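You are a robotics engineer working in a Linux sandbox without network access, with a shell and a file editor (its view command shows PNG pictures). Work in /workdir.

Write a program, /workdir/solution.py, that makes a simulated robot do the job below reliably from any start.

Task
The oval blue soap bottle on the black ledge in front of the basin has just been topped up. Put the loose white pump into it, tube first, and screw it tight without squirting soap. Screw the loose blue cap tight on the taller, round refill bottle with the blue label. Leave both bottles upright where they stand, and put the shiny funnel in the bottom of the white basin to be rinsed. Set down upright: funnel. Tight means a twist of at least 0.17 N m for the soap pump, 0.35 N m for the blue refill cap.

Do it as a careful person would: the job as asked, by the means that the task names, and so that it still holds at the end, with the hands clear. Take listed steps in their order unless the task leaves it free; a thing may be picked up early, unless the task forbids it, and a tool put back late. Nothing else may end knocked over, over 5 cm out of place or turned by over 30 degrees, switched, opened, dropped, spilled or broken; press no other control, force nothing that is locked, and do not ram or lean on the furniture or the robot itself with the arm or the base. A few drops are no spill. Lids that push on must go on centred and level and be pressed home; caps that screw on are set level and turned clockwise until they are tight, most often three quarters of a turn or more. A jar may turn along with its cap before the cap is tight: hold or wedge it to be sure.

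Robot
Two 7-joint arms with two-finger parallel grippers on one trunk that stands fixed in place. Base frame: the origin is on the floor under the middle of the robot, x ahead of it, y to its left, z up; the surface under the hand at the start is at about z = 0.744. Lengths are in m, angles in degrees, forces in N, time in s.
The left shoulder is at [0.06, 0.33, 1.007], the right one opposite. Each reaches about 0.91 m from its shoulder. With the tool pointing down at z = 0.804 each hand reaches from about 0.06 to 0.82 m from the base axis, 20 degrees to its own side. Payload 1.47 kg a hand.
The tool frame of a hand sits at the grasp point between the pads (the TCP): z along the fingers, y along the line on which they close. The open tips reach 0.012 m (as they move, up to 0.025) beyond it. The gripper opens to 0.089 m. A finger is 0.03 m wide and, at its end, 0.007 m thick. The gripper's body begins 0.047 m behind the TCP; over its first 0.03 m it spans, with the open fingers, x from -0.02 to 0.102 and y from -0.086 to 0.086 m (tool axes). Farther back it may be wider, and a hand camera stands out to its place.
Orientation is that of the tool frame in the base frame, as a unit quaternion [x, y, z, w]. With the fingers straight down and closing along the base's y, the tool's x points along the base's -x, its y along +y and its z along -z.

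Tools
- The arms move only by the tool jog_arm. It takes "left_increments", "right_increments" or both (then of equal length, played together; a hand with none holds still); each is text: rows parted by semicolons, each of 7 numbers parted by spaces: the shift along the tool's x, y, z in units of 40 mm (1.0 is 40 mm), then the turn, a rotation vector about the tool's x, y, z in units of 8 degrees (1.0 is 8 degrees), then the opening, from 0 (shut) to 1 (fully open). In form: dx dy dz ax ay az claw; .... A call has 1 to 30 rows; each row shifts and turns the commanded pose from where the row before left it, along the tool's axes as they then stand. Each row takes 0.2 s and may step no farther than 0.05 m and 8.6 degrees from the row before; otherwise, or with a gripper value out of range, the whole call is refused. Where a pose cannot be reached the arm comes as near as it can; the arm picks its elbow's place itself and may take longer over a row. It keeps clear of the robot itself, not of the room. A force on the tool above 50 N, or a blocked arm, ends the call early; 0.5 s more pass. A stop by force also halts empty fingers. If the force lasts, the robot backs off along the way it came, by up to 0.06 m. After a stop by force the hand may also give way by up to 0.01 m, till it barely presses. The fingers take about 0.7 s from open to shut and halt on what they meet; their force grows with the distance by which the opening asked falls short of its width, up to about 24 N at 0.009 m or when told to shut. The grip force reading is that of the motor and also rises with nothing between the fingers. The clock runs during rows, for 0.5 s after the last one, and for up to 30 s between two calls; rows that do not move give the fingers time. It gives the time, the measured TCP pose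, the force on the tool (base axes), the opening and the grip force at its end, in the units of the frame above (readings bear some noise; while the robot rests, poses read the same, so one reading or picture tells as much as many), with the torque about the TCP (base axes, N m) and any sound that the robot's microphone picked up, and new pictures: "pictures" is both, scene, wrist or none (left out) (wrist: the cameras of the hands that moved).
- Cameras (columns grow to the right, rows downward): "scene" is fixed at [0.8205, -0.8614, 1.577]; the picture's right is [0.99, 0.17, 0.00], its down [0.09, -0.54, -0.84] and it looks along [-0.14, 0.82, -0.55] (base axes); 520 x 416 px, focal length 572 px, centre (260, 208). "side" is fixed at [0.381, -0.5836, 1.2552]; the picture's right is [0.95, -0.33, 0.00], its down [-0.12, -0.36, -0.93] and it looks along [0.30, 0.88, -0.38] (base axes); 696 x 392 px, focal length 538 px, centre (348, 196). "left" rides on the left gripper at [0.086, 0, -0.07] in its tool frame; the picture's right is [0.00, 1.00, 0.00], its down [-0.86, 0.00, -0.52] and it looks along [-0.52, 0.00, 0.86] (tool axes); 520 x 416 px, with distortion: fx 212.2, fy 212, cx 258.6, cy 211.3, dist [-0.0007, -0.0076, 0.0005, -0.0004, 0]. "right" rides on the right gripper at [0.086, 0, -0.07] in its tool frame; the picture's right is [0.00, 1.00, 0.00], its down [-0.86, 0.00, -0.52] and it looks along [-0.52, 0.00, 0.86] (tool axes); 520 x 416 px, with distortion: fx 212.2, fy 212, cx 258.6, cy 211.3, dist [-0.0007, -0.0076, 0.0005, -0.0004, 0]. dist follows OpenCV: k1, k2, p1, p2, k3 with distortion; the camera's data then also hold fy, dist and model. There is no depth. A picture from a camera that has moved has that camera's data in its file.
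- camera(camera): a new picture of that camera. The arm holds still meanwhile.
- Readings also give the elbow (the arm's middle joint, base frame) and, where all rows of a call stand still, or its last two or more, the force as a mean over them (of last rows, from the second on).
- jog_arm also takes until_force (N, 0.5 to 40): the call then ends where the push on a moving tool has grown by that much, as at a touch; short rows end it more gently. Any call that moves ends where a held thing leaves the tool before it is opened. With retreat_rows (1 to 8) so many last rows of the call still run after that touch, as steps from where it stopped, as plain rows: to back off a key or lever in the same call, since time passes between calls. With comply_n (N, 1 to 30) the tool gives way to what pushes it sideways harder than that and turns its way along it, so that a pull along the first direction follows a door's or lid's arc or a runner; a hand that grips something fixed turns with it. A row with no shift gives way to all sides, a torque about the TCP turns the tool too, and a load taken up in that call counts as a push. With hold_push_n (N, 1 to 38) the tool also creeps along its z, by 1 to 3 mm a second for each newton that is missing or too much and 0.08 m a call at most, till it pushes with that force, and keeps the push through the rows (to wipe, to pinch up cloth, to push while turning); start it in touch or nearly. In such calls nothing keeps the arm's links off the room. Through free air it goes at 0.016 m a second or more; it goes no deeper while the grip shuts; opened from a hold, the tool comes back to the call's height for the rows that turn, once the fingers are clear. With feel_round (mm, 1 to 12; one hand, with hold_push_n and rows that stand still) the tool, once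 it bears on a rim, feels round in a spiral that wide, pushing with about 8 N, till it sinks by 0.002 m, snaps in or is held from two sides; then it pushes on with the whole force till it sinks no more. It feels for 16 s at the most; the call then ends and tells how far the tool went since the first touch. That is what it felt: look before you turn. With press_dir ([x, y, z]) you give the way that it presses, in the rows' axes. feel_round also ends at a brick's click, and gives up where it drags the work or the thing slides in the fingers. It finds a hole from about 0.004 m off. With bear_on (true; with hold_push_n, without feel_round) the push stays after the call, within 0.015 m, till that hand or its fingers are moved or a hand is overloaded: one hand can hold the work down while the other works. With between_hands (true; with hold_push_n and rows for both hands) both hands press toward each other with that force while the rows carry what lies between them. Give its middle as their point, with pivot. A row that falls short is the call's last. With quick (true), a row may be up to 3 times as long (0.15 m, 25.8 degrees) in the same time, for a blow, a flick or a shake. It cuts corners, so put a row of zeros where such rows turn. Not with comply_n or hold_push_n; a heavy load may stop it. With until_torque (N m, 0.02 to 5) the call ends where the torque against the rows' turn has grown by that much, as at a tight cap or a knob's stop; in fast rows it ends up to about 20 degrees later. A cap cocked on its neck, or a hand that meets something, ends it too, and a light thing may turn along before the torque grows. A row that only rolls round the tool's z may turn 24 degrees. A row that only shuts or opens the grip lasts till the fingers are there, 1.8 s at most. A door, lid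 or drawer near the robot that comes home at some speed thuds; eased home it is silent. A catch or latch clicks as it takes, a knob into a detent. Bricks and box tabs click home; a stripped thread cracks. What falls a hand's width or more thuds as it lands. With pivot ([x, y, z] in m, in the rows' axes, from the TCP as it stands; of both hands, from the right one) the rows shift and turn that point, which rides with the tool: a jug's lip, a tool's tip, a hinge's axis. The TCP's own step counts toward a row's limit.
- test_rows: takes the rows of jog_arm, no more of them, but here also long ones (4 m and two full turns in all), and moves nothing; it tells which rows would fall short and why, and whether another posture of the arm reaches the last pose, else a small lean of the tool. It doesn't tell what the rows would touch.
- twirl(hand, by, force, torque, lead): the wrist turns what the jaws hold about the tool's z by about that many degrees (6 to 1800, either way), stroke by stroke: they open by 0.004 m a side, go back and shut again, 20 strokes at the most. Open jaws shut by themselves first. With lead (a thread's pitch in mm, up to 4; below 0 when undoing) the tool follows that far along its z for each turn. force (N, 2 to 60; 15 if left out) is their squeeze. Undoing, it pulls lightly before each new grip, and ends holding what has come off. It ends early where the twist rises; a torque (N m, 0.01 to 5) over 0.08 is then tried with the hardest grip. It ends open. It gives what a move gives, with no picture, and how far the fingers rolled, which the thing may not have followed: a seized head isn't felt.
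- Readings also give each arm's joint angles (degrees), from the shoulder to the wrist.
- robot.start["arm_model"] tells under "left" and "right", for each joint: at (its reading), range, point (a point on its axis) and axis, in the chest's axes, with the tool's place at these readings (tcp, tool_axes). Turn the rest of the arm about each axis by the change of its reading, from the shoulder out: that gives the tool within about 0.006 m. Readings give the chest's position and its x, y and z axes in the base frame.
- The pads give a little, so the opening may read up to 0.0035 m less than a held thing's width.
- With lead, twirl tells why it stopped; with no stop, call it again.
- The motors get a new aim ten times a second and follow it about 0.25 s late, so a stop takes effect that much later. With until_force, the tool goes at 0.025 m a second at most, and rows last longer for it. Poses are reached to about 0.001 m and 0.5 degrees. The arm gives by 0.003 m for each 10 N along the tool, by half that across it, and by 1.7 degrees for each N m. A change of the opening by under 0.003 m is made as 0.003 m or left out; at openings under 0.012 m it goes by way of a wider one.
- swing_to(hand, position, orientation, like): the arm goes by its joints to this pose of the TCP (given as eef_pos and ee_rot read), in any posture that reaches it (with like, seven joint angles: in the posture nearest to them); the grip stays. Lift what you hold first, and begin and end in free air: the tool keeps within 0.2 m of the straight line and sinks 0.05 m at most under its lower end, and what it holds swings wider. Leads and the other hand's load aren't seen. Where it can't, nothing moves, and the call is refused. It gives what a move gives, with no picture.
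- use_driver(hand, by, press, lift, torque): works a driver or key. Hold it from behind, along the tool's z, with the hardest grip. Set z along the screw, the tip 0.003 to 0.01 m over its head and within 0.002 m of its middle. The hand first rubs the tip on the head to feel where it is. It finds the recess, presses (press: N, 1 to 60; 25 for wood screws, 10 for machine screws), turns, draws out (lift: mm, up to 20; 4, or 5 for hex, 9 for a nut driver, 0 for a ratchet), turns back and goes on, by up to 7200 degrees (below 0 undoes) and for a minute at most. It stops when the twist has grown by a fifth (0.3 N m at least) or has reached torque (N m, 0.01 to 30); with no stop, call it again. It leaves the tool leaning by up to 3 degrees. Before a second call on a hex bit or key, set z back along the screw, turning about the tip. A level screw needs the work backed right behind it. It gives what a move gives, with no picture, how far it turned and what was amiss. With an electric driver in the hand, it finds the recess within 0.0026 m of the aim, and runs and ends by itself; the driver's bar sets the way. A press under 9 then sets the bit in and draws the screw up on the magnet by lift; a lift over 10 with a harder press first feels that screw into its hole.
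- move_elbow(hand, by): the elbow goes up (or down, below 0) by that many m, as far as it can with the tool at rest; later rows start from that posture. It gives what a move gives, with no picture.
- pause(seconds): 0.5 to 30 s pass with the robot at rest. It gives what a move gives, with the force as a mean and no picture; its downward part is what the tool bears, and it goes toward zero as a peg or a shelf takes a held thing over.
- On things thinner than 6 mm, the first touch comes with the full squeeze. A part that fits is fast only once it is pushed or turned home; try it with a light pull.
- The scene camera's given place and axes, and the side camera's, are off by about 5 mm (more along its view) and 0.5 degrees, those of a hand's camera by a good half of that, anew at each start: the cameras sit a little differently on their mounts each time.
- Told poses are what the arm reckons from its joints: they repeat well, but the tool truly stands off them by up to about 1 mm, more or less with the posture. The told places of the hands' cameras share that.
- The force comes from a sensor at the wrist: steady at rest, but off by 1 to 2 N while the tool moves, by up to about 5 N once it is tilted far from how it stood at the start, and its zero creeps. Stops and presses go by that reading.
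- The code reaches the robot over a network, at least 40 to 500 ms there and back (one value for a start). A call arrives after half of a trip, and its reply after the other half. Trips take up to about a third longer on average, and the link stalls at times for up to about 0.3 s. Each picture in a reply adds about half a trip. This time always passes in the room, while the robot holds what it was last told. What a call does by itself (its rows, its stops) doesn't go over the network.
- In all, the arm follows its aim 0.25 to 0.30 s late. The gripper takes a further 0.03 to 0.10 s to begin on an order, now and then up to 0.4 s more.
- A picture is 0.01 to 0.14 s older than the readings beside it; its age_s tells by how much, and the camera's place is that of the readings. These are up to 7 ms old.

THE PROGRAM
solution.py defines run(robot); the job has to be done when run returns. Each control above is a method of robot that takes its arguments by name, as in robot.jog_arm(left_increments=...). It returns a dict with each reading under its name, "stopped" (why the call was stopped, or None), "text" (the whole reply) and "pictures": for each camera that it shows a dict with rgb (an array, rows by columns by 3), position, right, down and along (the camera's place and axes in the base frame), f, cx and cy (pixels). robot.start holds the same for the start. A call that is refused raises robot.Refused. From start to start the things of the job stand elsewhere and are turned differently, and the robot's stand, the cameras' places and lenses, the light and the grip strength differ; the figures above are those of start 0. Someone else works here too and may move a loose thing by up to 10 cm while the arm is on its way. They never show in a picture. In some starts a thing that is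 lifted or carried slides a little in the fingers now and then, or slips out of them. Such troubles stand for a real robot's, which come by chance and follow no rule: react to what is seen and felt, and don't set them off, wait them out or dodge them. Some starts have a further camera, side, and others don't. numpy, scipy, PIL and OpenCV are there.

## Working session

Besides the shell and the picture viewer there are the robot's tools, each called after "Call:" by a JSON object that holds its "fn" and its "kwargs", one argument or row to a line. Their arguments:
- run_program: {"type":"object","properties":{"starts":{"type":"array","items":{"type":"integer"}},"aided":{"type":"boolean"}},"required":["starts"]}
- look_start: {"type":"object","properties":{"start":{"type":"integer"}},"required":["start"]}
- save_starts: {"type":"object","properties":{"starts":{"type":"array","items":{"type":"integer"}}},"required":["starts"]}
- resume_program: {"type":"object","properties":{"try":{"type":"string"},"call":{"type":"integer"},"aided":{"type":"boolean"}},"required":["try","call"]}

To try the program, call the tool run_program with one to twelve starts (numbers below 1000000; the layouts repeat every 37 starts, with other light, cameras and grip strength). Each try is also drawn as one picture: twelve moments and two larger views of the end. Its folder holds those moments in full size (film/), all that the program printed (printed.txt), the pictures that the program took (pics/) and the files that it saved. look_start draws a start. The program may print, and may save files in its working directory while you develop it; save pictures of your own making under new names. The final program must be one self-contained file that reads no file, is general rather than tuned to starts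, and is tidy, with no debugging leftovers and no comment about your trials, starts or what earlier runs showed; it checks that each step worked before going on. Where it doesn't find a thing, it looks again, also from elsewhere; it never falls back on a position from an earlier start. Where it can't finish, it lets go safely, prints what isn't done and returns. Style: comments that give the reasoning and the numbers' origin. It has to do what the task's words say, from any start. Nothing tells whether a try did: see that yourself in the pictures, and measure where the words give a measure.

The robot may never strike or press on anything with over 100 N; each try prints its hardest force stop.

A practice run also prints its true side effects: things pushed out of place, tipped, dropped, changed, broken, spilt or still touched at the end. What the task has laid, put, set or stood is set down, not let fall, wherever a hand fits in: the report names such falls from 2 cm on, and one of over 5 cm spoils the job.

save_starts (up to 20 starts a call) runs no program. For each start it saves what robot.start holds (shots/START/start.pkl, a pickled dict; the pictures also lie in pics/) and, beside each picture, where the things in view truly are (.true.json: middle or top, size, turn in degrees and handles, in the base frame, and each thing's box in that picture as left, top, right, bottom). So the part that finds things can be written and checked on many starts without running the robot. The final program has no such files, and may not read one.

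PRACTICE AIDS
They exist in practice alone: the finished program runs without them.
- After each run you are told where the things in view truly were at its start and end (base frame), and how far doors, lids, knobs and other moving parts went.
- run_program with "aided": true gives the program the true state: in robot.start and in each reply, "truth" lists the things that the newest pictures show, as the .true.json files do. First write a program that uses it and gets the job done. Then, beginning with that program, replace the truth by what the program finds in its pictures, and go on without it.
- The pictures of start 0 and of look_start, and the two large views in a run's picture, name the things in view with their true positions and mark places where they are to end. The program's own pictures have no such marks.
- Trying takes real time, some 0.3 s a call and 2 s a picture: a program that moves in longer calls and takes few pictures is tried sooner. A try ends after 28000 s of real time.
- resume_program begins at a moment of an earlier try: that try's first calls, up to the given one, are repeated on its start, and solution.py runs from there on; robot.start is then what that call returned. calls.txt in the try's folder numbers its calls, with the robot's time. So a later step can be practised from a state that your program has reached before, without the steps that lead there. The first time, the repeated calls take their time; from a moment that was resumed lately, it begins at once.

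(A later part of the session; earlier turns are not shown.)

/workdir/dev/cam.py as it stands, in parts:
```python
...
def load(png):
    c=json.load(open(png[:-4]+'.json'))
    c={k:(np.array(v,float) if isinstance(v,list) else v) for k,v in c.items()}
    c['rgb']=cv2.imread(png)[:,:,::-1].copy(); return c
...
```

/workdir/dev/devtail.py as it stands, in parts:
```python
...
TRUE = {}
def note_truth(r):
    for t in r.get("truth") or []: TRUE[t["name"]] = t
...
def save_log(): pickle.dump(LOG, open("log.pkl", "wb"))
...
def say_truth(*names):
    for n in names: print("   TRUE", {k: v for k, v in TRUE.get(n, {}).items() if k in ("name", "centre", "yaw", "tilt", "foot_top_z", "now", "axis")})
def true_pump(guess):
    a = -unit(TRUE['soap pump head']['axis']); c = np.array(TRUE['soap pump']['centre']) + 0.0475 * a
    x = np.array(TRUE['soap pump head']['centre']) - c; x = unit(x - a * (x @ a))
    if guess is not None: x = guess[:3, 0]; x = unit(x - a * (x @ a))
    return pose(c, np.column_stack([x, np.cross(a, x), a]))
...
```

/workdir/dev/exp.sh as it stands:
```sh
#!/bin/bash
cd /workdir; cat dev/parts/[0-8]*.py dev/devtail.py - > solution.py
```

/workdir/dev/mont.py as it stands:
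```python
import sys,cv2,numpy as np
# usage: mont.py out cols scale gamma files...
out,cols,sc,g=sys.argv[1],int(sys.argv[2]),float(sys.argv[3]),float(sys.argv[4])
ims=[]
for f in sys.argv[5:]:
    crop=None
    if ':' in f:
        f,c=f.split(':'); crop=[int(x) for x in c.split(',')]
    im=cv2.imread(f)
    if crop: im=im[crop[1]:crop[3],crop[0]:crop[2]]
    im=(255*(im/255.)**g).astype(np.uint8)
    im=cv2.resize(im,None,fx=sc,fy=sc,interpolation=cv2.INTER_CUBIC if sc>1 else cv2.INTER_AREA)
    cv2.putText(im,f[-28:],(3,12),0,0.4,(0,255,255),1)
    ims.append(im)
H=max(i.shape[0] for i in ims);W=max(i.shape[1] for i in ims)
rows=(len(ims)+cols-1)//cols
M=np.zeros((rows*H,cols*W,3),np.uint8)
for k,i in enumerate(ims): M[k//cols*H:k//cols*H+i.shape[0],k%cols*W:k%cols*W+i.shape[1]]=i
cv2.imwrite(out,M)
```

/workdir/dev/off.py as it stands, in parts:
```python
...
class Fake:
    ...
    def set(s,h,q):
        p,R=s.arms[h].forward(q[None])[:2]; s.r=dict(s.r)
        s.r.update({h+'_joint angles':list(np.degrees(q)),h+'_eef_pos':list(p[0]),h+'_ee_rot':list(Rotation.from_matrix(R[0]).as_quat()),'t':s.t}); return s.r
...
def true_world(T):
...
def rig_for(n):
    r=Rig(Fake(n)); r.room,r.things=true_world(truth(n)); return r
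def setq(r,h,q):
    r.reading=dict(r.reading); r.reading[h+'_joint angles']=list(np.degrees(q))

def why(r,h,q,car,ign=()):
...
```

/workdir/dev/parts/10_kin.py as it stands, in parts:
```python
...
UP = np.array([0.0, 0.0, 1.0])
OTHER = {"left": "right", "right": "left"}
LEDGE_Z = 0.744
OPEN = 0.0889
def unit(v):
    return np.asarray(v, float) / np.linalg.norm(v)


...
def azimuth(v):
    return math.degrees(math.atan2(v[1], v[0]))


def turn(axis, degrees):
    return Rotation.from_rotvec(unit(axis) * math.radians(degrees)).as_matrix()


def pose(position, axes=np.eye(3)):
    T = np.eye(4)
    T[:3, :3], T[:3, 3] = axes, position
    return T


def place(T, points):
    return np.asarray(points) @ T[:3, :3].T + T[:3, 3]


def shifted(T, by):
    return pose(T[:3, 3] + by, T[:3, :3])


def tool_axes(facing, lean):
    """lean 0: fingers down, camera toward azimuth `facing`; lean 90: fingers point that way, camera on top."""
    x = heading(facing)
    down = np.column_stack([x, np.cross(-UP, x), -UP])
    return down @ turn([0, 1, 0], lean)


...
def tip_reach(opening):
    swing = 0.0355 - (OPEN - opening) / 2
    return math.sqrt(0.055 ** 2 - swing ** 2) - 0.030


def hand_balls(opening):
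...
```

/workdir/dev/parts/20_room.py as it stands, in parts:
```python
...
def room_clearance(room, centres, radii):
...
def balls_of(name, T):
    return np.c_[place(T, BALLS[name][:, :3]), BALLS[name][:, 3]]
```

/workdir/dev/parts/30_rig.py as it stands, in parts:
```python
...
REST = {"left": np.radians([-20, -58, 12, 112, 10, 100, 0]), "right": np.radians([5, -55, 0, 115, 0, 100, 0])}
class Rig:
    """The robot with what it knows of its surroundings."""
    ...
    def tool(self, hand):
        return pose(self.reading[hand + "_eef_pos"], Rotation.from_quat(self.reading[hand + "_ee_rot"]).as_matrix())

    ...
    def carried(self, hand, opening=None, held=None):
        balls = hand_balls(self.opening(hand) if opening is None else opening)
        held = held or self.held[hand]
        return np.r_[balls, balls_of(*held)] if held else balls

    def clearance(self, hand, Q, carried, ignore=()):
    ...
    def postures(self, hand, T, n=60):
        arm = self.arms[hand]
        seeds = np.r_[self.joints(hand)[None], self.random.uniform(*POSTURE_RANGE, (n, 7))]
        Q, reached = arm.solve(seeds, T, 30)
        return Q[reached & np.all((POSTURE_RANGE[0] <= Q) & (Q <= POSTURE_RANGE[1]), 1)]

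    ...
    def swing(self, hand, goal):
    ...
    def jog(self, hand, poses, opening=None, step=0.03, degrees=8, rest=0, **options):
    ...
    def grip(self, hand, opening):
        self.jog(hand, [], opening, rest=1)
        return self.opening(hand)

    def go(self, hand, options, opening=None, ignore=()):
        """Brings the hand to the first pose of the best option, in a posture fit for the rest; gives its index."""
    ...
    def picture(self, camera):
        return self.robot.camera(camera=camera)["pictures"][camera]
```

```bash
cd /workdir && cat > dev/parts/50_steps.py <<'E'


def collar_grips(P):
    """Ways to pinch the lying pump's collar: (penalty, tool pose)."""
    x = unit(P[:3, 2] * [1, 1, 0])
    grips = []
    for roll in (0, 10, -10, 15, -15, 20, -20, 25, -25):
        for lean in (0, -5, 5, -10, 10):
            R = turn(x, roll) @ tool_axes(azimuth(x), lean)
            corners = np.array([(a, b, 0) for a in (-0.015, 0.015) for b in (-0.025, 0.025)]) @ R.T
            centre = P[:3, 3] + 0.005 * x
            depth = min(0.011, (centre[2] + corners[:, 2].min() - LEDGE_Z - 0.0007) / -R[2, 2])
            if depth > 0.003:
                grips.append((1.5 * (0.011 - depth), pose(centre + (depth - tip_reach(0.032)) * R[:, 2], R)))
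    return grips
E
cat > /tmp/t.py <<'E'
exec(open('/workdir/dev/off.py').read())
for n in range(20):
    r=rig_for(n); setq(r,'left',REST['left']); P=r.things['pump']
    near=np.vstack([balls_of(k,T) for k,T in r.things.items() if k!='pump'])
    out=[]
    for pen,G in collar_grips(P):
        b=hand_balls(0.036); C=place(G,b[:,:3])
        c=min((cdist(C,near[:,:3])-near[:,3]-b[:,3:]).min(), room_clearance(r.room,C[b[:,2]<-0.03],b[b[:,2]<-0.03,3]).min())
        out.append((min(c,0.012)-pen,c,pen,G))
    out.sort(key=lambda t:-t[0]); s,c,pen,G=out[0]
    print(n,round(c,4),round(pen,4),G[:3,2],place(np.linalg.inv(G),P[:3,3]),place(np.linalg.inv(r.room),r.things['refill'][:3,3])[:2],r.room[:2,3])
E
python3 /tmp/t.py
dev/exp.sh <<'E'
def run(robot):
    r=Rig(robot); note_truth(robot.start)
    r.room,r.things=true_world(TRUE['basin']['top'])
    try:
        r.swing('left',REST['left'])
        P=r.things['pump']; h='right'
        opts=[(pen,[shifted(G,-0.07*G[:3,2]),G]) for pen,G in collar_grips(P)]
        i=r.go(h,opts,0.037,['pump']); G=opts[i][1][1]; print('grip',opts[i][0],G)
        r.picture(h,'pre')
        r.jog(h,[shifted(G,-0.015*G[:3,2])],step=0.015); r.picture(h,'near')
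        r.jog(h,[G],step=0.004,until_force=4); r.picture(h,'at')
        r.grip(h,0); inhand=np.linalg.inv(r.tool(h))@P; r.held[h]=('pump',inhand)
        G=r.tool(h); r.picture(h,'gripped'); print('inhand',np.linalg.inv(r.tool(h))@true_pump(P))
        Y=pose(G[:3,3],turn(UP,-4)@G[:3,:3])
        r.jog(h,[shifted(G,[0,0,0.003]),shifted(Y,[0,0,0.01]),shifted(Y,[0,0,0.1]),shifted(Y,[0,0,0.24])],step=0.015); r.picture(h,'lifted')
        print('inhand',np.linalg.inv(r.tool(h))@true_pump(P))
        S=r.things['soap']; neck=S[:3,3]+[0,0,0.122]
        def hand_for(az,height):
            R=tool_axes(az,90); a=R@inhand[:3,2]; fix=Rotation.align_vectors([UP],[a])[0].as_matrix(); R=fix@R
            return pose(neck+height*UP-R@inhand[:3,3],R)
        opts=[(abs(az-20)*1e-4,[hand_for(az,0.125),hand_for(az,0.003)]) for az in (20,10,30,0,40,50)]
        i=r.go(h,opts,None,['soap']); A,B=opts[i][1]; print('az',i)
        r.picture(h,'above'); Pn=true_pump(r.tool(h)@inhand); print('inhand',np.linalg.inv(r.tool(h))@Pn); r.picture('side')
        tip=place(Pn,[-0.006,0,-0.1095]); off=(neck-tip)*[1,1,0]; print('off',off)
        r.jog(h,[shifted(A,off-0.012*UP)],step=0.01); r.picture(h,'tip at mouth')
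        r.jog(h,[shifted(A,off-0.035*UP)],step=0.01); r.picture(h,'tip in')
        Pn=true_pump(r.tool(h)@inhand); off=(neck-Pn[:3,3])*[1,1,0]; T=shifted(r.tool(h),off); print('off',off)
        r.jog(h,[shifted(T,-0.04*UP),shifted(T,-0.075*UP)],step=0.01); r.picture(h,'collar above')
        Pn=true_pump(r.tool(h)@inhand); off=(neck-Pn[:3,3])*[1,1,0]; T=shifted(r.tool(h),off); print('off',off,Pn)
        r.jog(h,[T],rest=2)
        r.jog(h,[shifted(T,-0.025*UP)],step=0.001,until_force=3); r.picture(h,'touch'); print(true_pump(Pn)); say_truth('blue soap bottle','soap pump','soap pump head')
        r.grip(h,0.045); r.held[h]=None; r.picture(h,'released'); print(true_pump(Pn)); say_truth('blue soap bottle','soap pump','soap pump head')
        T=r.tool(h); r.jog(h,[shifted(T,-0.05*T[:3,2])]); r.picture(h,'back'); print(true_pump(Pn))
    finally: save_log()
E
```

```text
0 0.0042 0.0111 [ 0.4   -0.135 -0.906] [-0.005  0.     0.021] [-0.26  -0.201] [0.916 0.17 ]
1 0.0101 0.0111 [ 0.4   -0.135 -0.906] [-0.005  0.     0.021] [-0.247 -0.188] [0.816 0.22 ]
2 0.0089 0.0051 [ 0.245 -0.083 -0.966] [-0.005 -0.     0.017] [-0.231 -0.181] [0.866 0.22 ]
3 0.0131 0.0 [ 0.  0. -1.] [-0.005  0.     0.014] [-0.226 -0.257] [0.816 0.27 ]
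4 0.0094 0.0021 [ 0.164 -0.056 -0.985] [-0.005  0.     0.015] [-0.242 -0.23 ] [0.766 0.22 ]
5 0.0094 0.0 [ 0.  0. -1.] [-0.005  0.     0.014] [-0.244 -0.244] [0.866 0.22 ]
6 0.0102 0.0081 [ 0.324 -0.11  -0.94 ] [-0.005  0.     0.019] [-0.235 -0.186] [0.916 0.17 ]
7 0.0131 0.0 [ 0.  0. -1.] [-0.005  0.     0.014] [-0.259 -0.254] [0.766 0.22 ]
8 0.0134 0.007 [ 0.272 -0.    -0.962] [-0.005  0.     0.019] [-0.23  -0.201] [0.766 0.22 ]
9 0.0147 0.004 [ 0.192  0.027 -0.981] [-0.005 -0.     0.017] [-0.227 -0.22 ] [0.766 0.22 ]
10 0.0131 0.0 [ 0.  0. -1.] [-0.005  0.     0.014] [-0.234 -0.251] [0.766 0.22 ]
11 0.0076 0.0 [-0.028 -0.083 -0.996] [-0.005  0.     0.013] [-0.256 -0.24 ] [0.766 0.22 ]
12 0.0131 0.0 [ 0.  0. -1.] [-0.005  0.     0.014] [-0.241 -0.247] [0.916 0.17 ]
13 0.0087 0.0 [ 0.  0. -1.] [-0.005  0.     0.014] [-0.234 -0.237] [0.916 0.17 ]
14 0.0131 0.0 [ 0.  0. -1.] [-0.005  0.     0.014] [-0.22 -0.24] [0.766 0.27 ]
15 0.0166 0.004 [ 0.192  0.027 -0.981] [-0.005 -0.     0.017] [-0.221 -0.21 ] [0.816 0.22 ]
16 0.0131 0.0 [ 0.  0. -1.] [-0.005  0.     0.014] [-0.244 -0.257] [0.766 0.22 ]
17 0.0131 0.0 [ 0.  0. -1.] [-0.005  0.     0.014] [-0.247 -0.252] [0.766 0.22 ]
18 0.0078 0.0021 [ 0.164 -0.056 -0.985] [-0.005  0.     0.015] [-0.254 -0.234] [0.766 0.22 ]
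19 0.0101 0.0111 [ 0.4   -0.135 -0.906] [-0.005  0.     0.021] [-0.243 -0.186] [0.766 0.27 ]
```

Call:
{"fn": "run_program", "kwargs": {
  "starts": [4],
  "aided": true
}}

```text
start 4: the program ran to its end; ended at 48 s after 33 calls; force stops 0; side effects: none; picture: runs/010_start4/film.png
truly, at the start (base frame, m): blue soap bottle middle [0.516, 0.207, 0.805], turned -96.0 degrees; soap refill bottle middle [0.524, -0.01, 0.83], turned 169.0 degrees; funnel middle [0.519, 0.434, 0.783], turned 41.0 degrees; basin top [0.766, 0.22, 0.78], turned -90.0 degrees; blue refill cap middle [0.5, 0.29, 0.753], turned -90.0 degrees; soap pump head middle [0.504, 0.09, 0.755], slid to -0.0 (shut 0.0, open 0.011); soap pump middle [0.538, 0.165, 0.758], turned -19.0 degrees
truly, at the end (base frame, m): blue soap bottle middle [0.517, 0.208, 0.805], turned -96.0 degrees; soap refill bottle middle [0.524, -0.01, 0.83], turned 169.0 degrees; funnel middle [0.519, 0.434, 0.783], turned 41.0 degrees; basin top [0.766, 0.22, 0.78], turned -90.0 degrees; soap pump head middle [0.518, 0.199, 0.899], slid to -0.0 (shut 0.0, open 0.011); soap pump middle [0.517, 0.208, 0.817], turned 9.0 degrees; blue refill cap middle [0.5, 0.29, 0.753], turned -90.0 degrees; tap knob middle [0.869, 0.216, 1.034], turned to 0.0 degrees (shut 0.0, open 90.0)
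truly, parts that move: soap pump head slides from 0 (shut) to 11 (open) mm: -0 at the start, -0 to -0 on the way, -0 at the end; tap knob turns from 0 (shut) to 90 (open) degrees: 0 at the start, 0 to 0 on the way, 0 at the end
1 28.0  
#24 snap right tip in
off [-0.0015  0.0065 -0.    ]
#25 38.3 jog_arm right  [0.4965, 0.2009, 0.8871] q [27, 44, 40, 112, -143, 76, 140]  F [0.1, -0.4, 0.2] M [-0.02, 0.03, 0.05] w 0.0281 28.0  
#26 snap right collar above
off [ 0.0005 -0.0005 -0.    ] [[ 0.2434  0.9699 -0.01    0.5155]
 [-0.9699  0.2433 -0.01    0.2075]
 [-0.0073  0.0121  0.9999  0.8795]
 [ 0.      0.      0.      1.    ]]
#27 40.0 jog_arm right  [0.4967, 0.2001, 0.8869] q [26, 44, 40, 112, -143, 76, 140]  F [-0.2, -0.4, 0.2] M [-0.02, 0.03, 0.04] w 0.0281 27.8  
#28 44.5 jog_arm right {'until_force': 3} [0.4967, 0.2009, 0.8723] q [27, 46, 39, 112, -144, 77, 141]  F [0.3, -0.6, 0.9] M [-0.09, 0.01, 0.06] w 0.0281 28.5 stopped in row 19 (right hand): the force on the tool changed by as much as was asked; the commanded pose now lies on the row's line, as far along as the tool got ["stopped in row 19 (right hand): the force on the tool changed by as much as was asked; the commanded pose now lies on the row's line, as far along as the tool got"]
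#29 snap right touch
[[ 0.2434  0.9699 -0.01    0.5155]
 [-0.9699  0.2433 -0.01    0.2075]
 [-0.0073  0.0121  0.9999  0.8645]
 [ 0.      0.      0.      1.    ]]
   TRUE {'name': 'blue soap bottle', 'centre': [0.516, 0.208, 0.805], 'yaw': -96.0, 'tilt': 0, 'foot_top_z': [0.744, 0.867]}
   TRUE {'name': 'soap pump', 'centre': [0.516, 0.208, 0.817], 'yaw': 9.0, 'tilt': 1, 'foot_top_z': [0.755, 0.879]}
   TRUE {'name': 'soap pump head', 'centre': [0.517, 0.199, 0.899], 'axis': [0.01, 0.01, -1.0], 'now': -0.0}
#30 46.3 jog_arm right  [0.4974, 0.2004, 0.8725] q [27, 46, 39, 112, -144, 77, 141]  F [0.1, -0.2, 0.3] M [-0.03, 0.03, 0.03] w 0.0452 0.0  
#31 snap right released
[[ 0.2434  0.9699 -0.      0.517 ]
 [-0.9699  0.2434 -0.      0.208 ]
 [ 0.      0.      1.      0.8645]
 [ 0.      0.      0.      1.    ]]
   TRUE {'name': 'blue soap bottle', 'centre': [0.517, 0.208, 0.805], 'yaw': -96.0, 'tilt': 0, 'foot_top_z': [0.744, 0.866]}
   TRUE {'name': 'soap pump', 'centre': [0.517, 0.208, 0.817], 'yaw': 9.0, 'tilt': 0, 'foot_top_z': [0.755, 0.879]}
   TRUE {'name': 'soap pump head', 'centre': [0.518, 0.199, 0.899], 'axis': [0.0, 0.0, -1.0], 'now': -0.0}
#32 47.8 jog_arm right  [0.4504, 0.183, 0.8759] q [28, 41, 42, 120, -140, 82, 144]  F [0.4, -0.2, 0.0] M [0.02, -0.01, 0.04] w 0.0452 0.0  
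#33 snap right back
[[ 0.2434  0.9699 -0.      0.517 ]
 [-0.9699  0.2434 -0.      0.208 ]
 [ 0.      0.      1.      0.8645]
 [ 0.      0.      0.      1.    ]]
```

```bash
cd /workdir && head -c 5500 runs/010_start4/printed.txt | cut -c1-220; python3 dev/mont.py /tmp/m.png 4 0.9 0.7 $(ls runs/010_start4/pics/0[0-9][0-9]_right.png | tail -n +2)
```

```text
#1 3.9 swing_to left  [0.2641, 0.2836, 1.2713] q [-18, -58, 12, 112, 9, 100, 1] dq 2 F [0.1, -0.6, 0.0] M [0.07, 0.02, 0.04] w 0.0887 0.0  
#2 6.1 swing_to right  [0.5403, 0.0759, 1.0728] q [22, 19, 28, 82, -25, 67, -153] dq 0 F [0.1, -0.2, 0.2] M [0.03, 0.01, 0.01] w 0.0887 0.2  
#3 7.7 swing_to right  [0.5452, 0.2078, 1.0552] q [20, 31, 41, 82, -49, 44, -164] dq 0 F [0.2, -0.4, 0.3] M [0.02, 0.04, 0.04] w 0.0887 0.1  
#4 9.2 swing_to right  [0.4893, 0.1176, 0.8428] q [7, 45, 57, 98, -67, 60, -163] dq 2 F [0.2, -0.2, 0.0] M [0.03, 0.04, 0.02] w 0.0887 0.1  
#5 10.7 jog_arm right  [0.4895, 0.1178, 0.843] q [7, 45, 57, 98, -66, 60, -163]  F [0.2, -0.1, 0.2] M [0.01, 0.04, 0.01] w 0.0368 0.1  
grip 0.010056890128263487 [[-0.2912 -0.8901  0.3507  0.5141]
 [-0.9532  0.3013 -0.0267  0.1158]
 [-0.0819 -0.342  -0.9361  0.7775]
 [ 0.      0.      0.      1.    ]]
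#6 snap right pre
#7 12.7 jog_arm right  [0.509, 0.1163, 0.791] q [9, 51, 51, 96, -71, 56, -161]  F [0.2, -0.3, 0.4] M [0.05, 0.05, 0.01] w 0.0368 0.1  
#8 snap right near
#9 14.6 jog_arm right {'until_force': 4} [0.5143, 0.1162, 0.7777] q [10, 53, 50, 94, -72, 56, -161]  F [-0.1, -0.1, 0.5] M [0.01, 0.02, 0.01] w 0.0368 0.0  
#10 snap right at
#11 16.2 jog_arm right  [0.5142, 0.1161, 0.7781] q [10, 53, 50, 94, -72, 56, -161]  F [-0.2, -0.2, 0.5] M [0.01, -0.03, 0.01] w 0.0284 27.8  
#12 snap right gripped
inhand [[-0.0105  0.0869  0.9962 -0.0049]
 [ 0.9944  0.1053  0.0013 -0.    ]
 [-0.1048  0.9906 -0.0875  0.0219]
 [ 0.      0.      0.      1.    ]]
#13 21.0 jog_arm right  [0.5143, 0.1151, 1.0185] q [8, 37, 62, 80, -53, 78, -175]  F [0.3, -0.3, 0.3] M [0.04, 0.07, 0.01] w 0.0284 28.4  
#14 snap right lifted
inhand [[-0.0081  0.0884  0.9961 -0.0049]
 [ 0.9948  0.1023 -0.001  -0.0006]
 [-0.1019  0.9908 -0.0887  0.0226]
 [ 0.      0.      0.      1.    ]]
#15 23.2 swing_to right  [0.5272, 0.1109, 1.0547] q [12, 29, 56, 85, -62, 75, -138] dq 3 F [0.0, -0.1, 0.1] M [0.01, 0.03, 0.0] w 0.0284 27.8  
#16 26.8 swing_to right  [0.5508, 0.1329, 1.0329] q [18, 28, 49, 99, -97, 69, -2] dq 3 F [-0.1, -0.2, 0.2] M [0.0, 0.03, 0.02] w 0.0281 28.0  
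#17 30.5 swing_to right  [0.4965, 0.1996, 0.9976] q [20, 30, 47, 113, -134, 66, 133] dq 1 F [0.7, -0.4, 0.0] M [-0.01, 0.0, 0.07] w 0.0281 27.5  
#18 31.5 jog_arm right  [0.4962, 0.2, 0.9975] q [20, 30, 47, 113, -134, 66, 133]  F [0.5, -0.3, -0.2] M [0.0, -0.01, 0.06] w 0.0281 27.9  
az 0
#19 snap right above
inhand [[-0.0127  0.0974  0.9952 -0.0062]
 [ 0.9944  0.1052  0.0023  0.0005]
 [-0.1045  0.9897 -0.0982  0.021 ]
 [ 0.      0.      0.      1.    ]]
#20 snap side 
off [ 0.0008 -0.0064 -0.    ]
#21 33.5 jog_arm right  [0.4968, 0.1939, 0.9853] q [20, 31, 46, 114, -134, 68, 135]  F [0.1, -0.6, 0.2] M [-0.01, 0.02, 0.06] w 0.0281 27.9  
#22 snap right tip at mouth
#23 35.4 jog_arm right  [0.4974, 0.1944, 0.9627] q [22, 33, 45, 114, -137, 69, 136]  F [0.5, -0.3, 0.3] M [-0.03, 0.05, 0.07] w 0.0281 28.0  
#24 snap right tip in
off [-0.0015  0.0065 -0.    ]
#25 38.3 jog_arm right  [0.4965, 0.2009, 0.8871] q [27, 44, 40, 112, -143, 76, 140]  F [0.1, -0.4, 0.2] M [-0.02, 0.03, 0.05] w 0.0281 28.0  
#26 snap right collar above
off [ 0.0005 -0.0005 -0.    ] [[ 0.2434  0.9699 -0.01    0.5155]
 [-0.9699  0.2433 -0.01    0.2075]
 [-0.0073  0.0121  0.9999  0.8795]
 [ 0.      0.      0.      1.    ]]
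#27 40.0 jog_arm right  [0.4967, 0.2001, 0.8869] q [26, 44, 40, 112, -143, 76, 140]  F [-0.2, -0.4, 0.2] M [-0.02, 0.03, 0.04] w 0.0281 27.8  
#28 44.5 jog_arm right {'until_force': 3} [0.4967, 0.2009, 0.8723] q [27, 46, 39, 112, -144, 77, 141]  F [0.3, -0.6, 0.9] M [-0.09, 0.01, 0.06] w 0.0281 28.5 stopped in row 19 (right hand): the force on the tool changed 
#29 snap right touch
[[ 0.2434  0.9699 -0.01    0.5155]
 [-0.9699  0.2433 -0.01    0.2075]
 [-0.0073  0.0121  0.9999  0.8645]
 [ 0.      0.      0.      1.    ]]
   TRUE {'name': 'blue soap bottle', 'centre': [0.516, 0.208, 0.805], 'yaw': -96.0, 'tilt': 0, 'foot_top_z': [0.744, 0.867]}
   TRUE {'name': 'soap pump', 'centre': [0.516, 0.208, 0.817], 'yaw': 9.0, 'tilt': 1, 'foot_top_z': [0.755, 0.879]}
   TRUE {'name': 'soap pump head', 'centre': [0.517, 0.199, 0.899], 'axis': [0.01, 0.01, -1.0], 'now': -0.0}
#30 46.3 jog_arm right  [0.4974, 0.2004, 0.8725] q [27, 46, 39, 112, -144, 77, 141]  F [0.1, -0.2, 0.3] M [-0.03, 0.03, 0.03] w 0.0452 0.0  
#31 snap right released
[[ 0.2434  0.9699 -0.      0.517 ]
 [-0.9699  0.2434 -0.      0.208 ]
 [ 0.      0.      1.      0.8645]
 [ 0.      0.      0.      1.    ]]
   TRUE {'name': 'blue soap bottle', 'centre': [0.517, 0.208, 0.805], 'yaw': -96.0, 'tilt': 0, 'foot_top_z': [0.744, 0.866]}
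   TRUE {'name': 'soap pump', 'centre': [0.517, 0.208, 0.817], 'yaw': 9.0, 'tilt': 0, 'foot_top_z': [0.755, 0.879]}
   TRUE {'name': 'soap pump head', 'centre': [0.518, 0.199, 0.899], 'axis': [0.0, 0.0, -1.0], 'now': -0.0}
#32 47.8 jog_arm right  [0.4504, 0.183, 0.8759] q [28, 41, 42, 120, -140, 82, 144]  F [0.4, -0.2, 0.0] M [0.02, -0.01, 0.04] w 0.0452 0.0  
#33 snap right back
[[ 0.2434  0.9699 -0.      0.517 ]
 [-0.9699  0.2434 -0.      0.208 ]
 [ 0.      0.      1.      0.8645]
 [ 0.      0.      0.      1.    ]]
```

View /tmp/m.png

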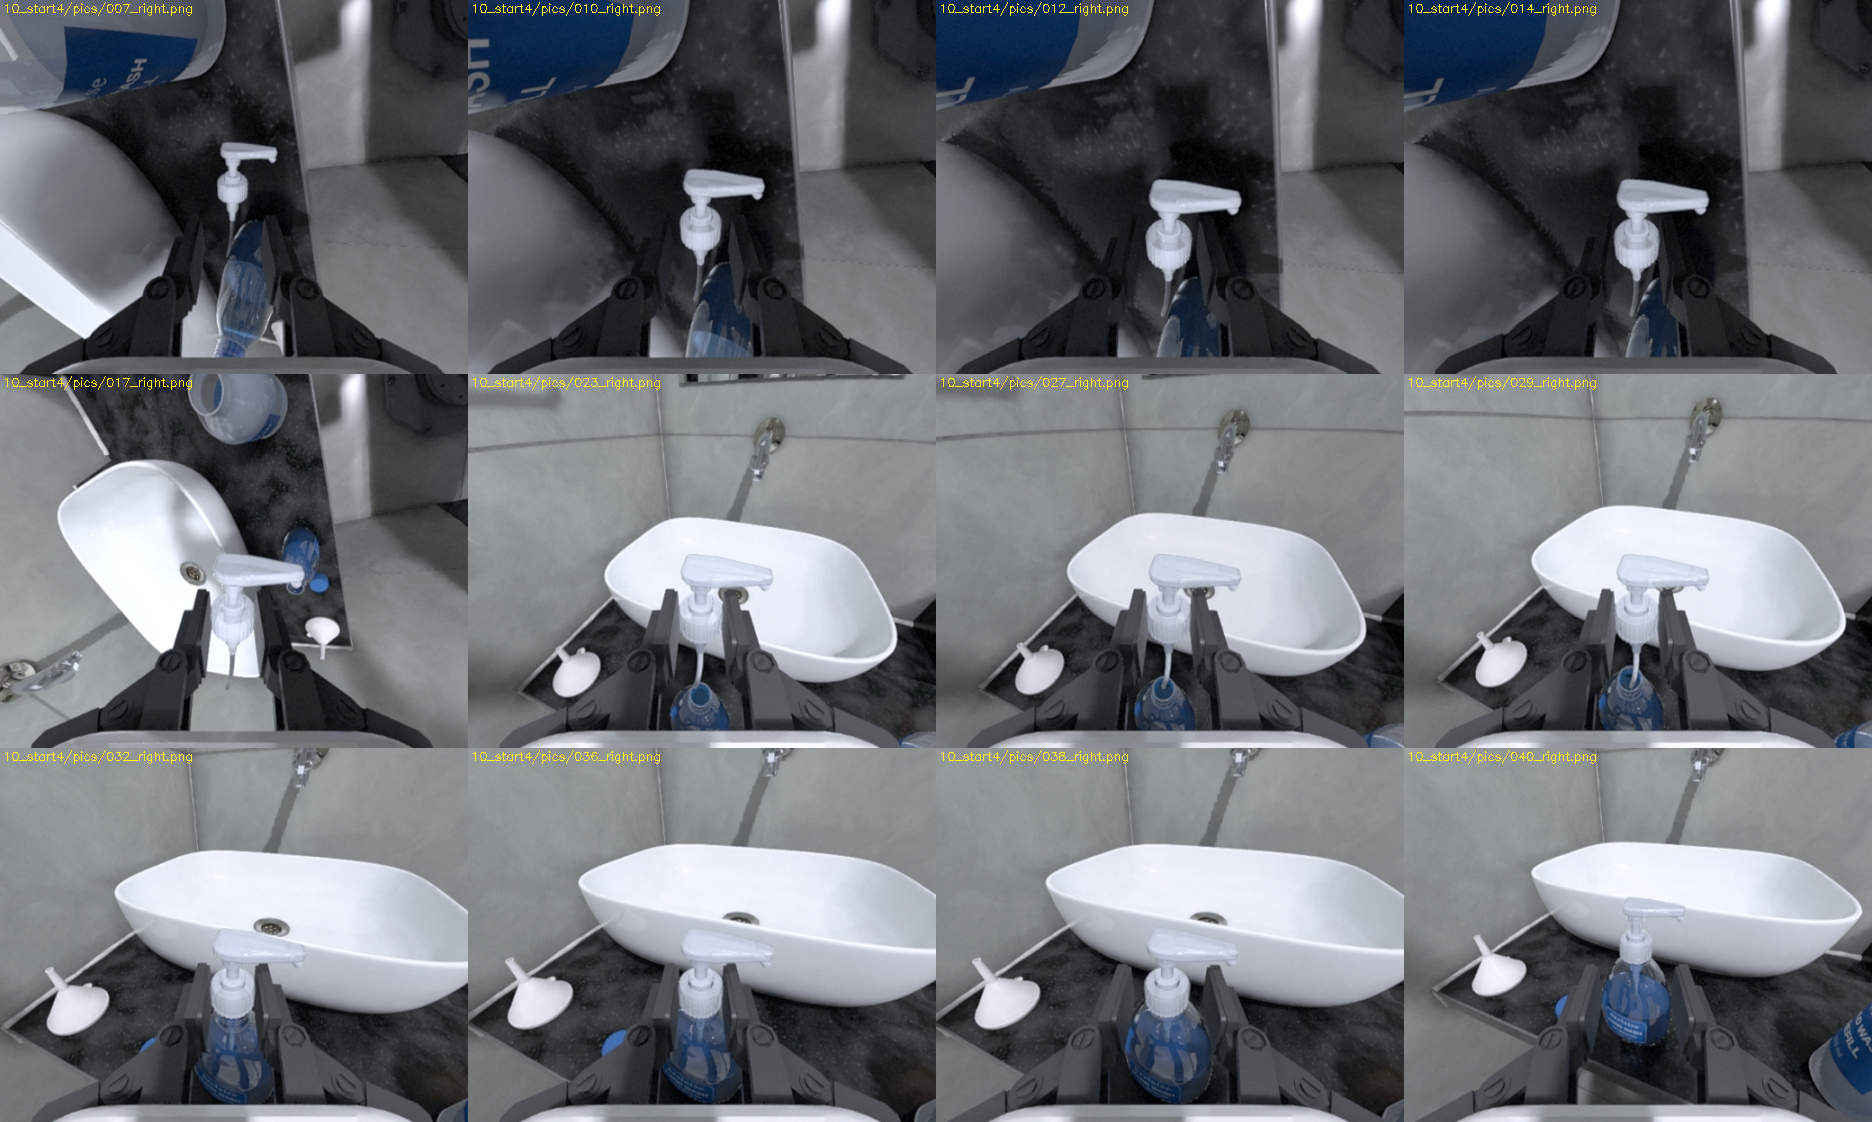

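```bash
cd /workdir && tail -3 runs/010_start4/calls.txt | cut -c1-150; python3 - <<'E'
exec(open('/workdir/dev/off.py').read())
r=rig_for(4); print(np.degrees(r.arms['left'].low),np.degrees(r.arms['left'].high))
E
dev/exp.sh <<'E'
def run(robot):
    r=Rig(robot); note_truth(robot.start); r.claw['right']=0.5
    r.picture('scene'); r.room,r.things=true_world(TRUE['basin']['top'])
    try:
        S=r.things['soap']; c=np.array([0.517,0.2078,0.8645]); noz=-76
        r.things['pump']=pose(c,turn(UP,noz))
        h='right'
        def holder(az,z,lean): 
            R=tool_axes(az,lean); return pose([c[0],c[1],z]-0.002*R[:,2],R)
        opts=[(abs(az-10)*1e-4+(90-lean)*2e-4,[shifted(G,-0.07*G[:3,2]),G]) for az in (0,10,20,30) for lean in (90,80) for G in [holder(az,0.785,lean)]]
        i=r.go(h,opts,OPEN,['pump','soap']); G=opts[i][1][1]; print('hold',i)
        r.picture(h,'before hold'); r.jog(h,[G],step=0.015); r.picture(h,'around'); r.grip(h,0); r.picture(h,'held'); say_truth('blue soap bottle','soap pump')
        h='left'
        def screwer(az,up=0): return pose([c[0],c[1],0.880+up],tool_axes(az,0))
        opts=[(0,[screwer(a,0.07),screwer(a),screwer(a-90),screwer(a-180)]) for a in (noz,noz+180)]
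        i=r.go(h,opts,0.045,['pump','soap']); a=(noz,noz+180)[i]; print('screw from',a)
        r.picture(h,'above'); r.jog(h,[screwer(a)],step=0.015); r.jog(h,[screwer(a)]); r.picture(h,'down'); r.picture('right','down'); r.grip(h,0); r.picture('right','gripped'); say_truth('blue soap bottle','soap pump')
        for k in range(1,10):
            s=r.jog(h,[screwer(a-20*k,-0.0003*k)],rest=2,until_torque=0.2); print('   right',r.reading['right_contact_force'],r.reading['right_wrist_torque'])
            if k%3==0 or s: r.picture('right','turned'); say_truth('blue soap bottle','soap pump')
            if s: break
    finally: save_log()
E
```

```text
31 46.5 s camera
32 47.8 s jog_arm
33 48.0 s camera
[-175. -116. -175.   -3. -175.  -95. -175.] [175. 118. 175. 181. 175. 178. 175.]
```

Call:
{"fn": "resume_program", "kwargs": {
  "try": "runs/010_start4",
  "call": 33,
  "aided": true
}}

```text
start 4: the program crashed; ended at 56 s after 8 calls; force stops 0; side effects: soap bottle is still touched; picture: runs/011_start4/film.png
truly, at the start (base frame, m): blue soap bottle middle [0.516, 0.207, 0.805], turned -96.0 degrees; soap refill bottle middle [0.524, -0.01, 0.83], turned 169.0 degrees; funnel middle [0.519, 0.434, 0.783], turned 41.0 degrees; basin top [0.766, 0.22, 0.78], turned -90.0 degrees; blue refill cap middle [0.5, 0.29, 0.753], turned -90.0 degrees; soap pump head middle [0.504, 0.09, 0.755], slid to -0.0 (shut 0.0, open 0.011); soap pump middle [0.538, 0.165, 0.758], turned -19.0 degrees
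truly, at the end (base frame, m): blue soap bottle middle [0.518, 0.207, 0.805], turned -97.0 degrees; soap refill bottle middle [0.524, -0.01, 0.83], turned 169.0 degrees; funnel middle [0.519, 0.434, 0.783], turned 41.0 degrees; basin top [0.766, 0.22, 0.78], turned -90.0 degrees; soap pump middle [0.518, 0.207, 0.817], turned 8.0 degrees; blue refill cap middle [0.5, 0.29, 0.753], turned -90.0 degrees; soap pump head middle [0.519, 0.199, 0.899], slid to -0.0 (shut 0.0, open 0.011); tap knob middle [0.869, 0.216, 1.034], turned to 0.0 degrees (shut 0.0, open 90.0)
truly, parts that move: soap pump head slides from 0 (shut) to 11 (open) mm: -0 at the start, -0 to -0 on the way, -0 at the end; tap knob turns from 0 (shut) to 90 (open) degrees: 0 at the start, 0 to 0 on the way, 0 at the end
#1 snap scene 
#2 50.0 jog_arm right  [0.4476, 0.1953, 0.7977] q [36, 56, 40, 108, -133, 89, 142]  F [0.2, -0.3, 0.5] M [-0.02, 0.03, 0.05] w 0.0452 0.0  
#3 51.7 jog_arm right  [0.4469, 0.1958, 0.798] q [36, 56, 40, 108, -132, 89, 141]  F [0.0, -0.3, 0.6] M [-0.02, 0.07, 0.04] w 0.0887 0.1  
hold 3
#4 snap right before hold
#5 53.8 jog_arm right  [0.5151, 0.207, 0.7845] q [34, 61, 36, 97, -137, 81, 139]  F [0.0, -0.6, 0.7] M [-0.01, 0.09, 0.08] w 0.0887 0.0  
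#6 snap right around
#7 55.9 jog_arm right  [0.5155, 0.2072, 0.785] q [34, 61, 37, 97, -138, 82, 138]  F [0.0, -0.5, 1.0] M [0.01, 0.13, 0.06] w 0.0751 27.5  
#8 snap right held
   TRUE {'name': 'blue soap bottle', 'centre': [0.518, 0.207, 0.805], 'yaw': -97.0, 'tilt': 0, 'foot_top_z': [0.744, 0.866]}
   TRUE {'name': 'soap pump', 'centre': [0.518, 0.207, 0.817], 'yaw': 8.0, 'tilt': 0, 'foot_top_z': [0.755, 0.879]}
Traceback (most recent call last):
  File "solution.py", line 437, in run
    i=r.go(h,opts,0.045,['pump','soap']); a=(noz,noz+180)[i]; print('screw from',a)
  File "solution.py", line 339, in go
    raise Unfinished("the %s hand has no room there" % hand)
<run_path>.Unfinished: the left hand has no room there
```

```bash
cd /workdir && cat >> dev/off.py <<'E'
def rig_from(run,n,k=-1):
    L=pickle.load(open(f'/workdir/runs/{run}/log.pkl','rb')); e=L[k]; r=rig_for(n)
    for h in OTHER:
        r.robot.set(h,np.radians(e['read'][h+'_joint angles'])); r.robot.r[h+'_gripper_width']=e['read'][h+'_gripper_width']
    r.reading=r.robot.r; r.things=e['things']; r.room=e['room']; r.held=e['held']; return r
E
cat > /tmp/t.py <<'E'
exec(open('/workdir/dev/off.py').read())
r=rig_from('011_start4',4); c=[.517,.208]; h='left'
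car=r.carried(h,0.045)
for a in range(-180,180,45):
    T=pose([*c,0.88],tool_axes(a,0)); Q=r.postures(h,T); m=r.clearance(h,Q,car,['pump','soap']); i=m.argmax()
    print(a,len(Q),m[i].round(3),np.degrees(Q[i]).round(),why(r,h,Q[i],car))
E
python3 /tmp/t.py; python3 dev/mont.py /tmp/m.png 4 0.9 0.7 $(ls runs/011_start4/pics/0[0-9][0-9]_*.png | tail -n 4)
```

```text
-180 14 0.031 [  34.    7.  -20.  124.    3.   49. -167.] {'soap': ((0.011), (16)), 'pump': ((-0.011), (30))}
-135 22 0.02 [  22.    7.   -7.  124.    1.   49. -121.] {'soap': ((0.011), (16)), 'pump': ((-0.002), (30))}
-90 22 0.001 [  89.   31.  -81.  122.   37.   59. -102.] {'arm': ((0.001), ((18), (37))), 'soap': ((0.011), (16)), 'pump': ((0.011), (16))}
-45 14 0.01 [-14.   8.  30. 124.  -5.  49. -26.] {'arm': ((0.01), ((18), (37))), 'soap': ((0.011), (25)), 'pump': ((0.01), (19))}
0 13 0.031 [  46.   45.  -54.   86. -143.  -69.  167.] {'soap': ((0.011), (25)), 'pump': ((-0.011), (19))}
45 19 0.02 [ 24.   7.  -9. 124.   1.  49.  59.] {'soap': ((0.011), (14)), 'pump': ((-0.002), (19))}
90 21 0.001 [-90. -42.  94. 121.  47.  65.  71.] {'arm': ((0.001), ((29), (37))), 'soap': ((0.011), (27)), 'pump': ((0.011), (25))}
135 18 0.01 [ -7.   7.  22. 124.  -4.  49. 153.] {'arm': ((0.01), ((29), (37))), 'soap': ((0.011), (27)), 'pump': ((0.01), (30))}
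```

View /tmp/m.png

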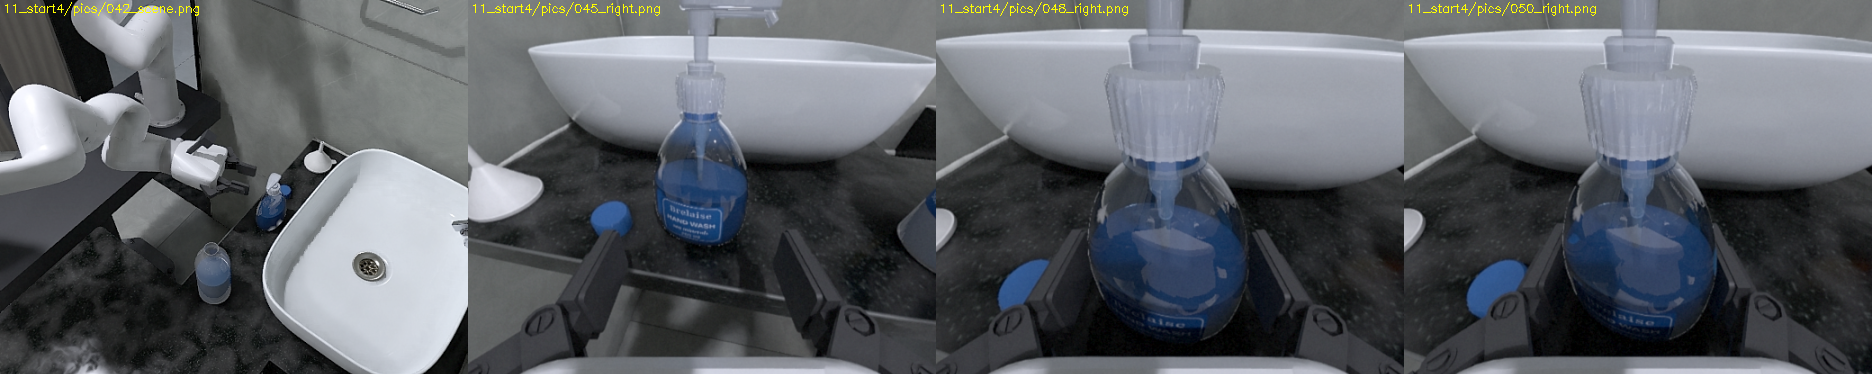

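```bash
cd /workdir && sed -i 's/for lean in (90,80) for G in \[holder(az,0.785,lean)\]/for lean in (90,) for G in [holder(az,0.783,lean)]/; s/\[c\[0\],c\[1\],z\]-0.002\*R/[c[0],c[1],z]-0.007*R/' solution.py && grep -n "0.007\*R" solution.py
```

```text
430:            R=tool_axes(az,lean); return pose([c[0],c[1],z]-0.007*R[:,2],R)
```

Call:
{"fn": "resume_program", "kwargs": {
  "try": "runs/010_start4",
  "call": 33,
  "aided": true
}}

```text
start 4: the program ran to its end; ended at 85 s after 29 calls; force stops 0; side effects: soap bottle is still touched; soap bottle/cap is still touched; picture: runs/012_start4/film.png
truly, at the start (base frame, m): blue soap bottle middle [0.516, 0.207, 0.805], turned -96.0 degrees; soap refill bottle middle [0.524, -0.01, 0.83], turned 169.0 degrees; funnel middle [0.519, 0.434, 0.783], turned 41.0 degrees; basin top [0.766, 0.22, 0.78], turned -90.0 degrees; blue refill cap middle [0.5, 0.29, 0.753], turned -90.0 degrees; soap pump head middle [0.504, 0.09, 0.755], slid to -0.0 (shut 0.0, open 0.011); soap pump middle [0.538, 0.165, 0.758], turned -19.0 degrees
truly, at the end (base frame, m): blue soap bottle middle [0.521, 0.207, 0.807], turned -114.0 degrees; soap refill bottle middle [0.524, -0.01, 0.83], turned 169.0 degrees; funnel middle [0.519, 0.434, 0.783], turned 41.0 degrees; basin top [0.766, 0.22, 0.78], turned -90.0 degrees; soap pump head middle [0.516, 0.212, 0.9], slid to -0.0 (shut 0.0, open 0.011); soap pump middle [0.52, 0.206, 0.817], turned 177.0 degrees; blue refill cap middle [0.5, 0.29, 0.753], turned -90.0 degrees; tap knob middle [0.869, 0.216, 1.034], turned to 0.0 degrees (shut 0.0, open 90.0)
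truly, parts that move: soap pump head slides from 0 (shut) to 11 (open) mm: -0 at the start, -0 to -0 on the way, -0 at the end; tap knob turns from 0 (shut) to 90 (open) degrees: 0 at the start, 0 to 0 on the way, 0 at the end
-2.0, -1.1, 0.9] [-0.04, 0.01, 0.05]
#19 71.1 jog_arm left {'until_torque': 0.2} [0.5181, 0.2084, 0.8812] q [-93, -27, 102, 122, 32, 57, 55]  F [3.4, 1.7, 8.2] M [0.1, -0.3, 0.01] w 0.0284 28.1  
   right [-1.9, -1.4, 0.7] [-0.03, 0.02, 0.07]
#20 72.9 jog_arm left {'until_torque': 0.2} [0.5173, 0.2083, 0.881] q [-95, -23, 105, 123, 27, 54, 39]  F [2.6, 3.7, 10.4] M [0.2, -0.09, 0.02] w 0.0281 27.8  
   right [-1.7, -2.2, 1.0] [0.07, 0.04, 0.02]
#21 snap right turned
   TRUE {'name': 'blue soap bottle', 'centre': [0.522, 0.211, 0.806], 'yaw': -110.0, 'tilt': 3, 'foot_top_z': [0.743, 0.869]}
   TRUE {'name': 'soap pump', 'centre': [0.521, 0.211, 0.818], 'yaw': -64.0, 'tilt': 3, 'foot_top_z': [0.755, 0.88]}
#22 75.1 jog_arm left {'until_torque': 0.2} [0.5178, 0.2088, 0.8803] q [-98, -20, 109, 123, 24, 53, 21]  F [2.4, 4.1, 14.3] M [0.23, -0.13, 0.03] w 0.0281 27.9  
   right [-0.6, -2.5, 0.9] [0.0, 0.06, -0.01]
#23 76.9 jog_arm left {'until_torque': 0.2} [0.5181, 0.2092, 0.8801] q [-100, -18, 112, 123, 21, 53, 4]  F [2.3, 6.8, 18.8] M [0.45, -0.05, 0.02] w 0.0281 27.7  
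   right [-0.2, -3.3, 0.8] [0.05, 0.08, -0.01]
#24 79.2 jog_arm left {'until_torque': 0.2} [0.5184, 0.2081, 0.88] q [-104, -15, 117, 123, 17, 51, -13]  F [3.6, 8.3, 20.5] M [0.68, -0.1, -0.01] w 0.0281 27.5  
   right [0.8, -3.7, 0.7] [-0.08, 0.05, 0.0]
#25 snap right turned
   TRUE {'name': 'blue soap bottle', 'centre': [0.523, 0.208, 0.806], 'yaw': -114.0, 'tilt': 2, 'foot_top_z': [0.743, 0.869]}
   TRUE {'name': 'soap pump', 'centre': [0.522, 0.208, 0.817], 'yaw': -124.0, 'tilt': 2, 'foot_top_z': [0.754, 0.88]}
#26 81.4 jog_arm left {'until_torque': 0.2} [0.5189, 0.2086, 0.8796] q [-107, -14, 119, 124, 16, 50, -32]  F [5.3, 8.6, 22.7] M [0.62, -0.26, 0.04] w 0.0281 27.5  
   right [0.7, -4.5, 0.7] [0.02, 0.03, -0.01]
#27 83.2 jog_arm left {'until_torque': 0.2} [0.5179, 0.2082, 0.8792] q [-111, -12, 124, 124, 13, 49, -51]  F [6.5, 10.7, 25.8] M [0.46, -0.48, 0.05] w 0.0284 27.8  
   right [-0.4, -6.1, 1.3] [0.15, -0.02, 0.03]
#28 85.0 jog_arm left {'until_torque': 0.2} [0.5175, 0.2072, 0.8782] q [-113, -12, 126, 124, 13, 50, -71]  F [6.9, 10.7, 24.5] M [0.28, -0.49, 0.03] w 0.0284 27.6  
   right [-1.2, -7.3, 2.1] [0.29, 0.0, 0.05]
#29 snap right turned
   TRUE {'name': 'blue soap bottle', 'centre': [0.521, 0.207, 0.807], 'yaw': -114.0, 'tilt': 4, 'foot_top_z': [0.743, 0.871]}
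   TRUE {'name': 'soap pump', 'centre': [0.52, 0.206, 0.817], 'yaw': 177.0, 'tilt': 4, 'foot_top_z': [0.754, 0.88]}
```

```bash
cd /workdir && head -28 runs/012_start4/printed.txt | cut -c1-200; python3 dev/mont.py /tmp/m.png 4 0.9 0.7 $(ls runs/012_start4/pics/0[0-9][0-9]_*.png | tail -n 8)
```

```text
#1 snap scene 
#2 50.3 jog_arm right  [0.4503, 0.1696, 0.7829] q [31, 53, 30, 121, -161, 89, 154]  F [0.1, -0.5, 0.2] M [-0.02, 0.01, 0.05] w 0.0452 0.1  
#3 51.9 jog_arm right  [0.4505, 0.1695, 0.7834] q [31, 53, 31, 121, -161, 88, 154]  F [0.1, -0.4, 0.5] M [-0.05, 0.04, 0.05] w 0.0887 0.1  
hold 3
#4 snap right before hold
#5 54.0 jog_arm right  [0.5108, 0.2045, 0.7828] q [31, 58, 28, 107, -164, 79, 152]  F [0.2, -0.4, 0.4] M [-0.04, 0.03, 0.05] w 0.0887 0.1  
#6 snap right around
#7 56.3 jog_arm right  [0.511, 0.2043, 0.7832] q [31, 58, 28, 107, -164, 79, 152]  F [0.1, -0.5, -0.1] M [-0.02, 0.0, 0.06] w 0.0664 26.3  
#8 snap right held
   TRUE {'name': 'blue soap bottle', 'centre': [0.524, 0.212, 0.806], 'yaw': -108.0, 'tilt': 0, 'foot_top_z': [0.745, 0.867]}
   TRUE {'name': 'soap pump', 'centre': [0.524, 0.212, 0.818], 'yaw': -3.0, 'tilt': 0, 'foot_top_z': [0.756, 0.88]}
#9 60.4 jog_arm left  [0.5176, 0.2076, 0.9506] q [-85, -33, 87, 116, 35, 70, 93]  F [0.1, 0.1, 0.0] M [-0.01, 0.02, 0.0] w 0.0887 0.2  
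#10 62.0 jog_arm left  [0.5169, 0.208, 0.9495] q [-84, -33, 87, 116, 35, 69, 92]  F [0.0, 0.1, 0.0] M [-0.01, 0.0, 0.0] w 0.0447 0.1  
screw from 104
#11 snap left above
#12 64.2 jog_arm left  [0.5161, 0.2081, 0.8796] q [-91, -35, 97, 121, 41, 61, 90]  F [-0.2, 0.3, 0.0] M [-0.05, -0.02, 0.0] w 0.0447 0.0  
#13 65.2 jog_arm left  [0.5177, 0.2078, 0.8806] q [-91, -35, 98, 121, 41, 61, 90]  F [-0.2, 0.0, 0.1] M [0.0, -0.02, 0.0] w 0.0447 0.0  
#14 snap left down
#15 snap right down
#16 67.1 jog_arm left  [0.5183, 0.2085, 0.8816] q [-90, -35, 97, 121, 41, 61, 90]  F [2.4, 0.6, 2.1] M [0.08, -0.2, -0.01] w 0.0284 27.9  
#17 snap right gripped
   TRUE {'name': 'blue soap bottle', 'centre': [0.521, 0.211, 0.806], 'yaw': -109.0, 'tilt': 3, 'foot_top_z': [0.743, 0.87]}
   TRUE {'name': 'soap pump', 'centre': [0.52, 0.211, 0.818], 'yaw': -4.0, 'tilt': 3, 'foot_top_z': [0.756, 0.881]}
#18 69.3 jog_arm left {'until_torque': 0.2} [0.5182, 0.208, 0.8813] q [-91, -31, 99, 122, 37, 58, 72]  F [3.3, 2.1, 4.7] M [0.18, -0.33, 0.02] w 0.0284 27.6  
   right [-2.0, -1.1, 0.9] [-0.04, 0.01, 0.05]
#19 71.1 jog_arm left {'until_torque': 0.2} [0.5181, 0.2084, 0.8812] q [-93, -27, 102, 122, 32, 57, 55]  F [3.4, 1.7, 8.2] M [0.1, -0.3, 0.01] w 0.0284 28.1  
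   right [-1.9, -1.4, 0.7] [-0.03, 0.02, 0.07]
#20 72.9 jog_arm left {'until_torque': 0.2} [0.5173, 0.2083, 0.881] q [-95, -23, 105, 123, 27, 54, 39]  F [2.6, 3.7, 10.4] M [0.2, -0.09, 0.02] w 0.0281 27.8  
```

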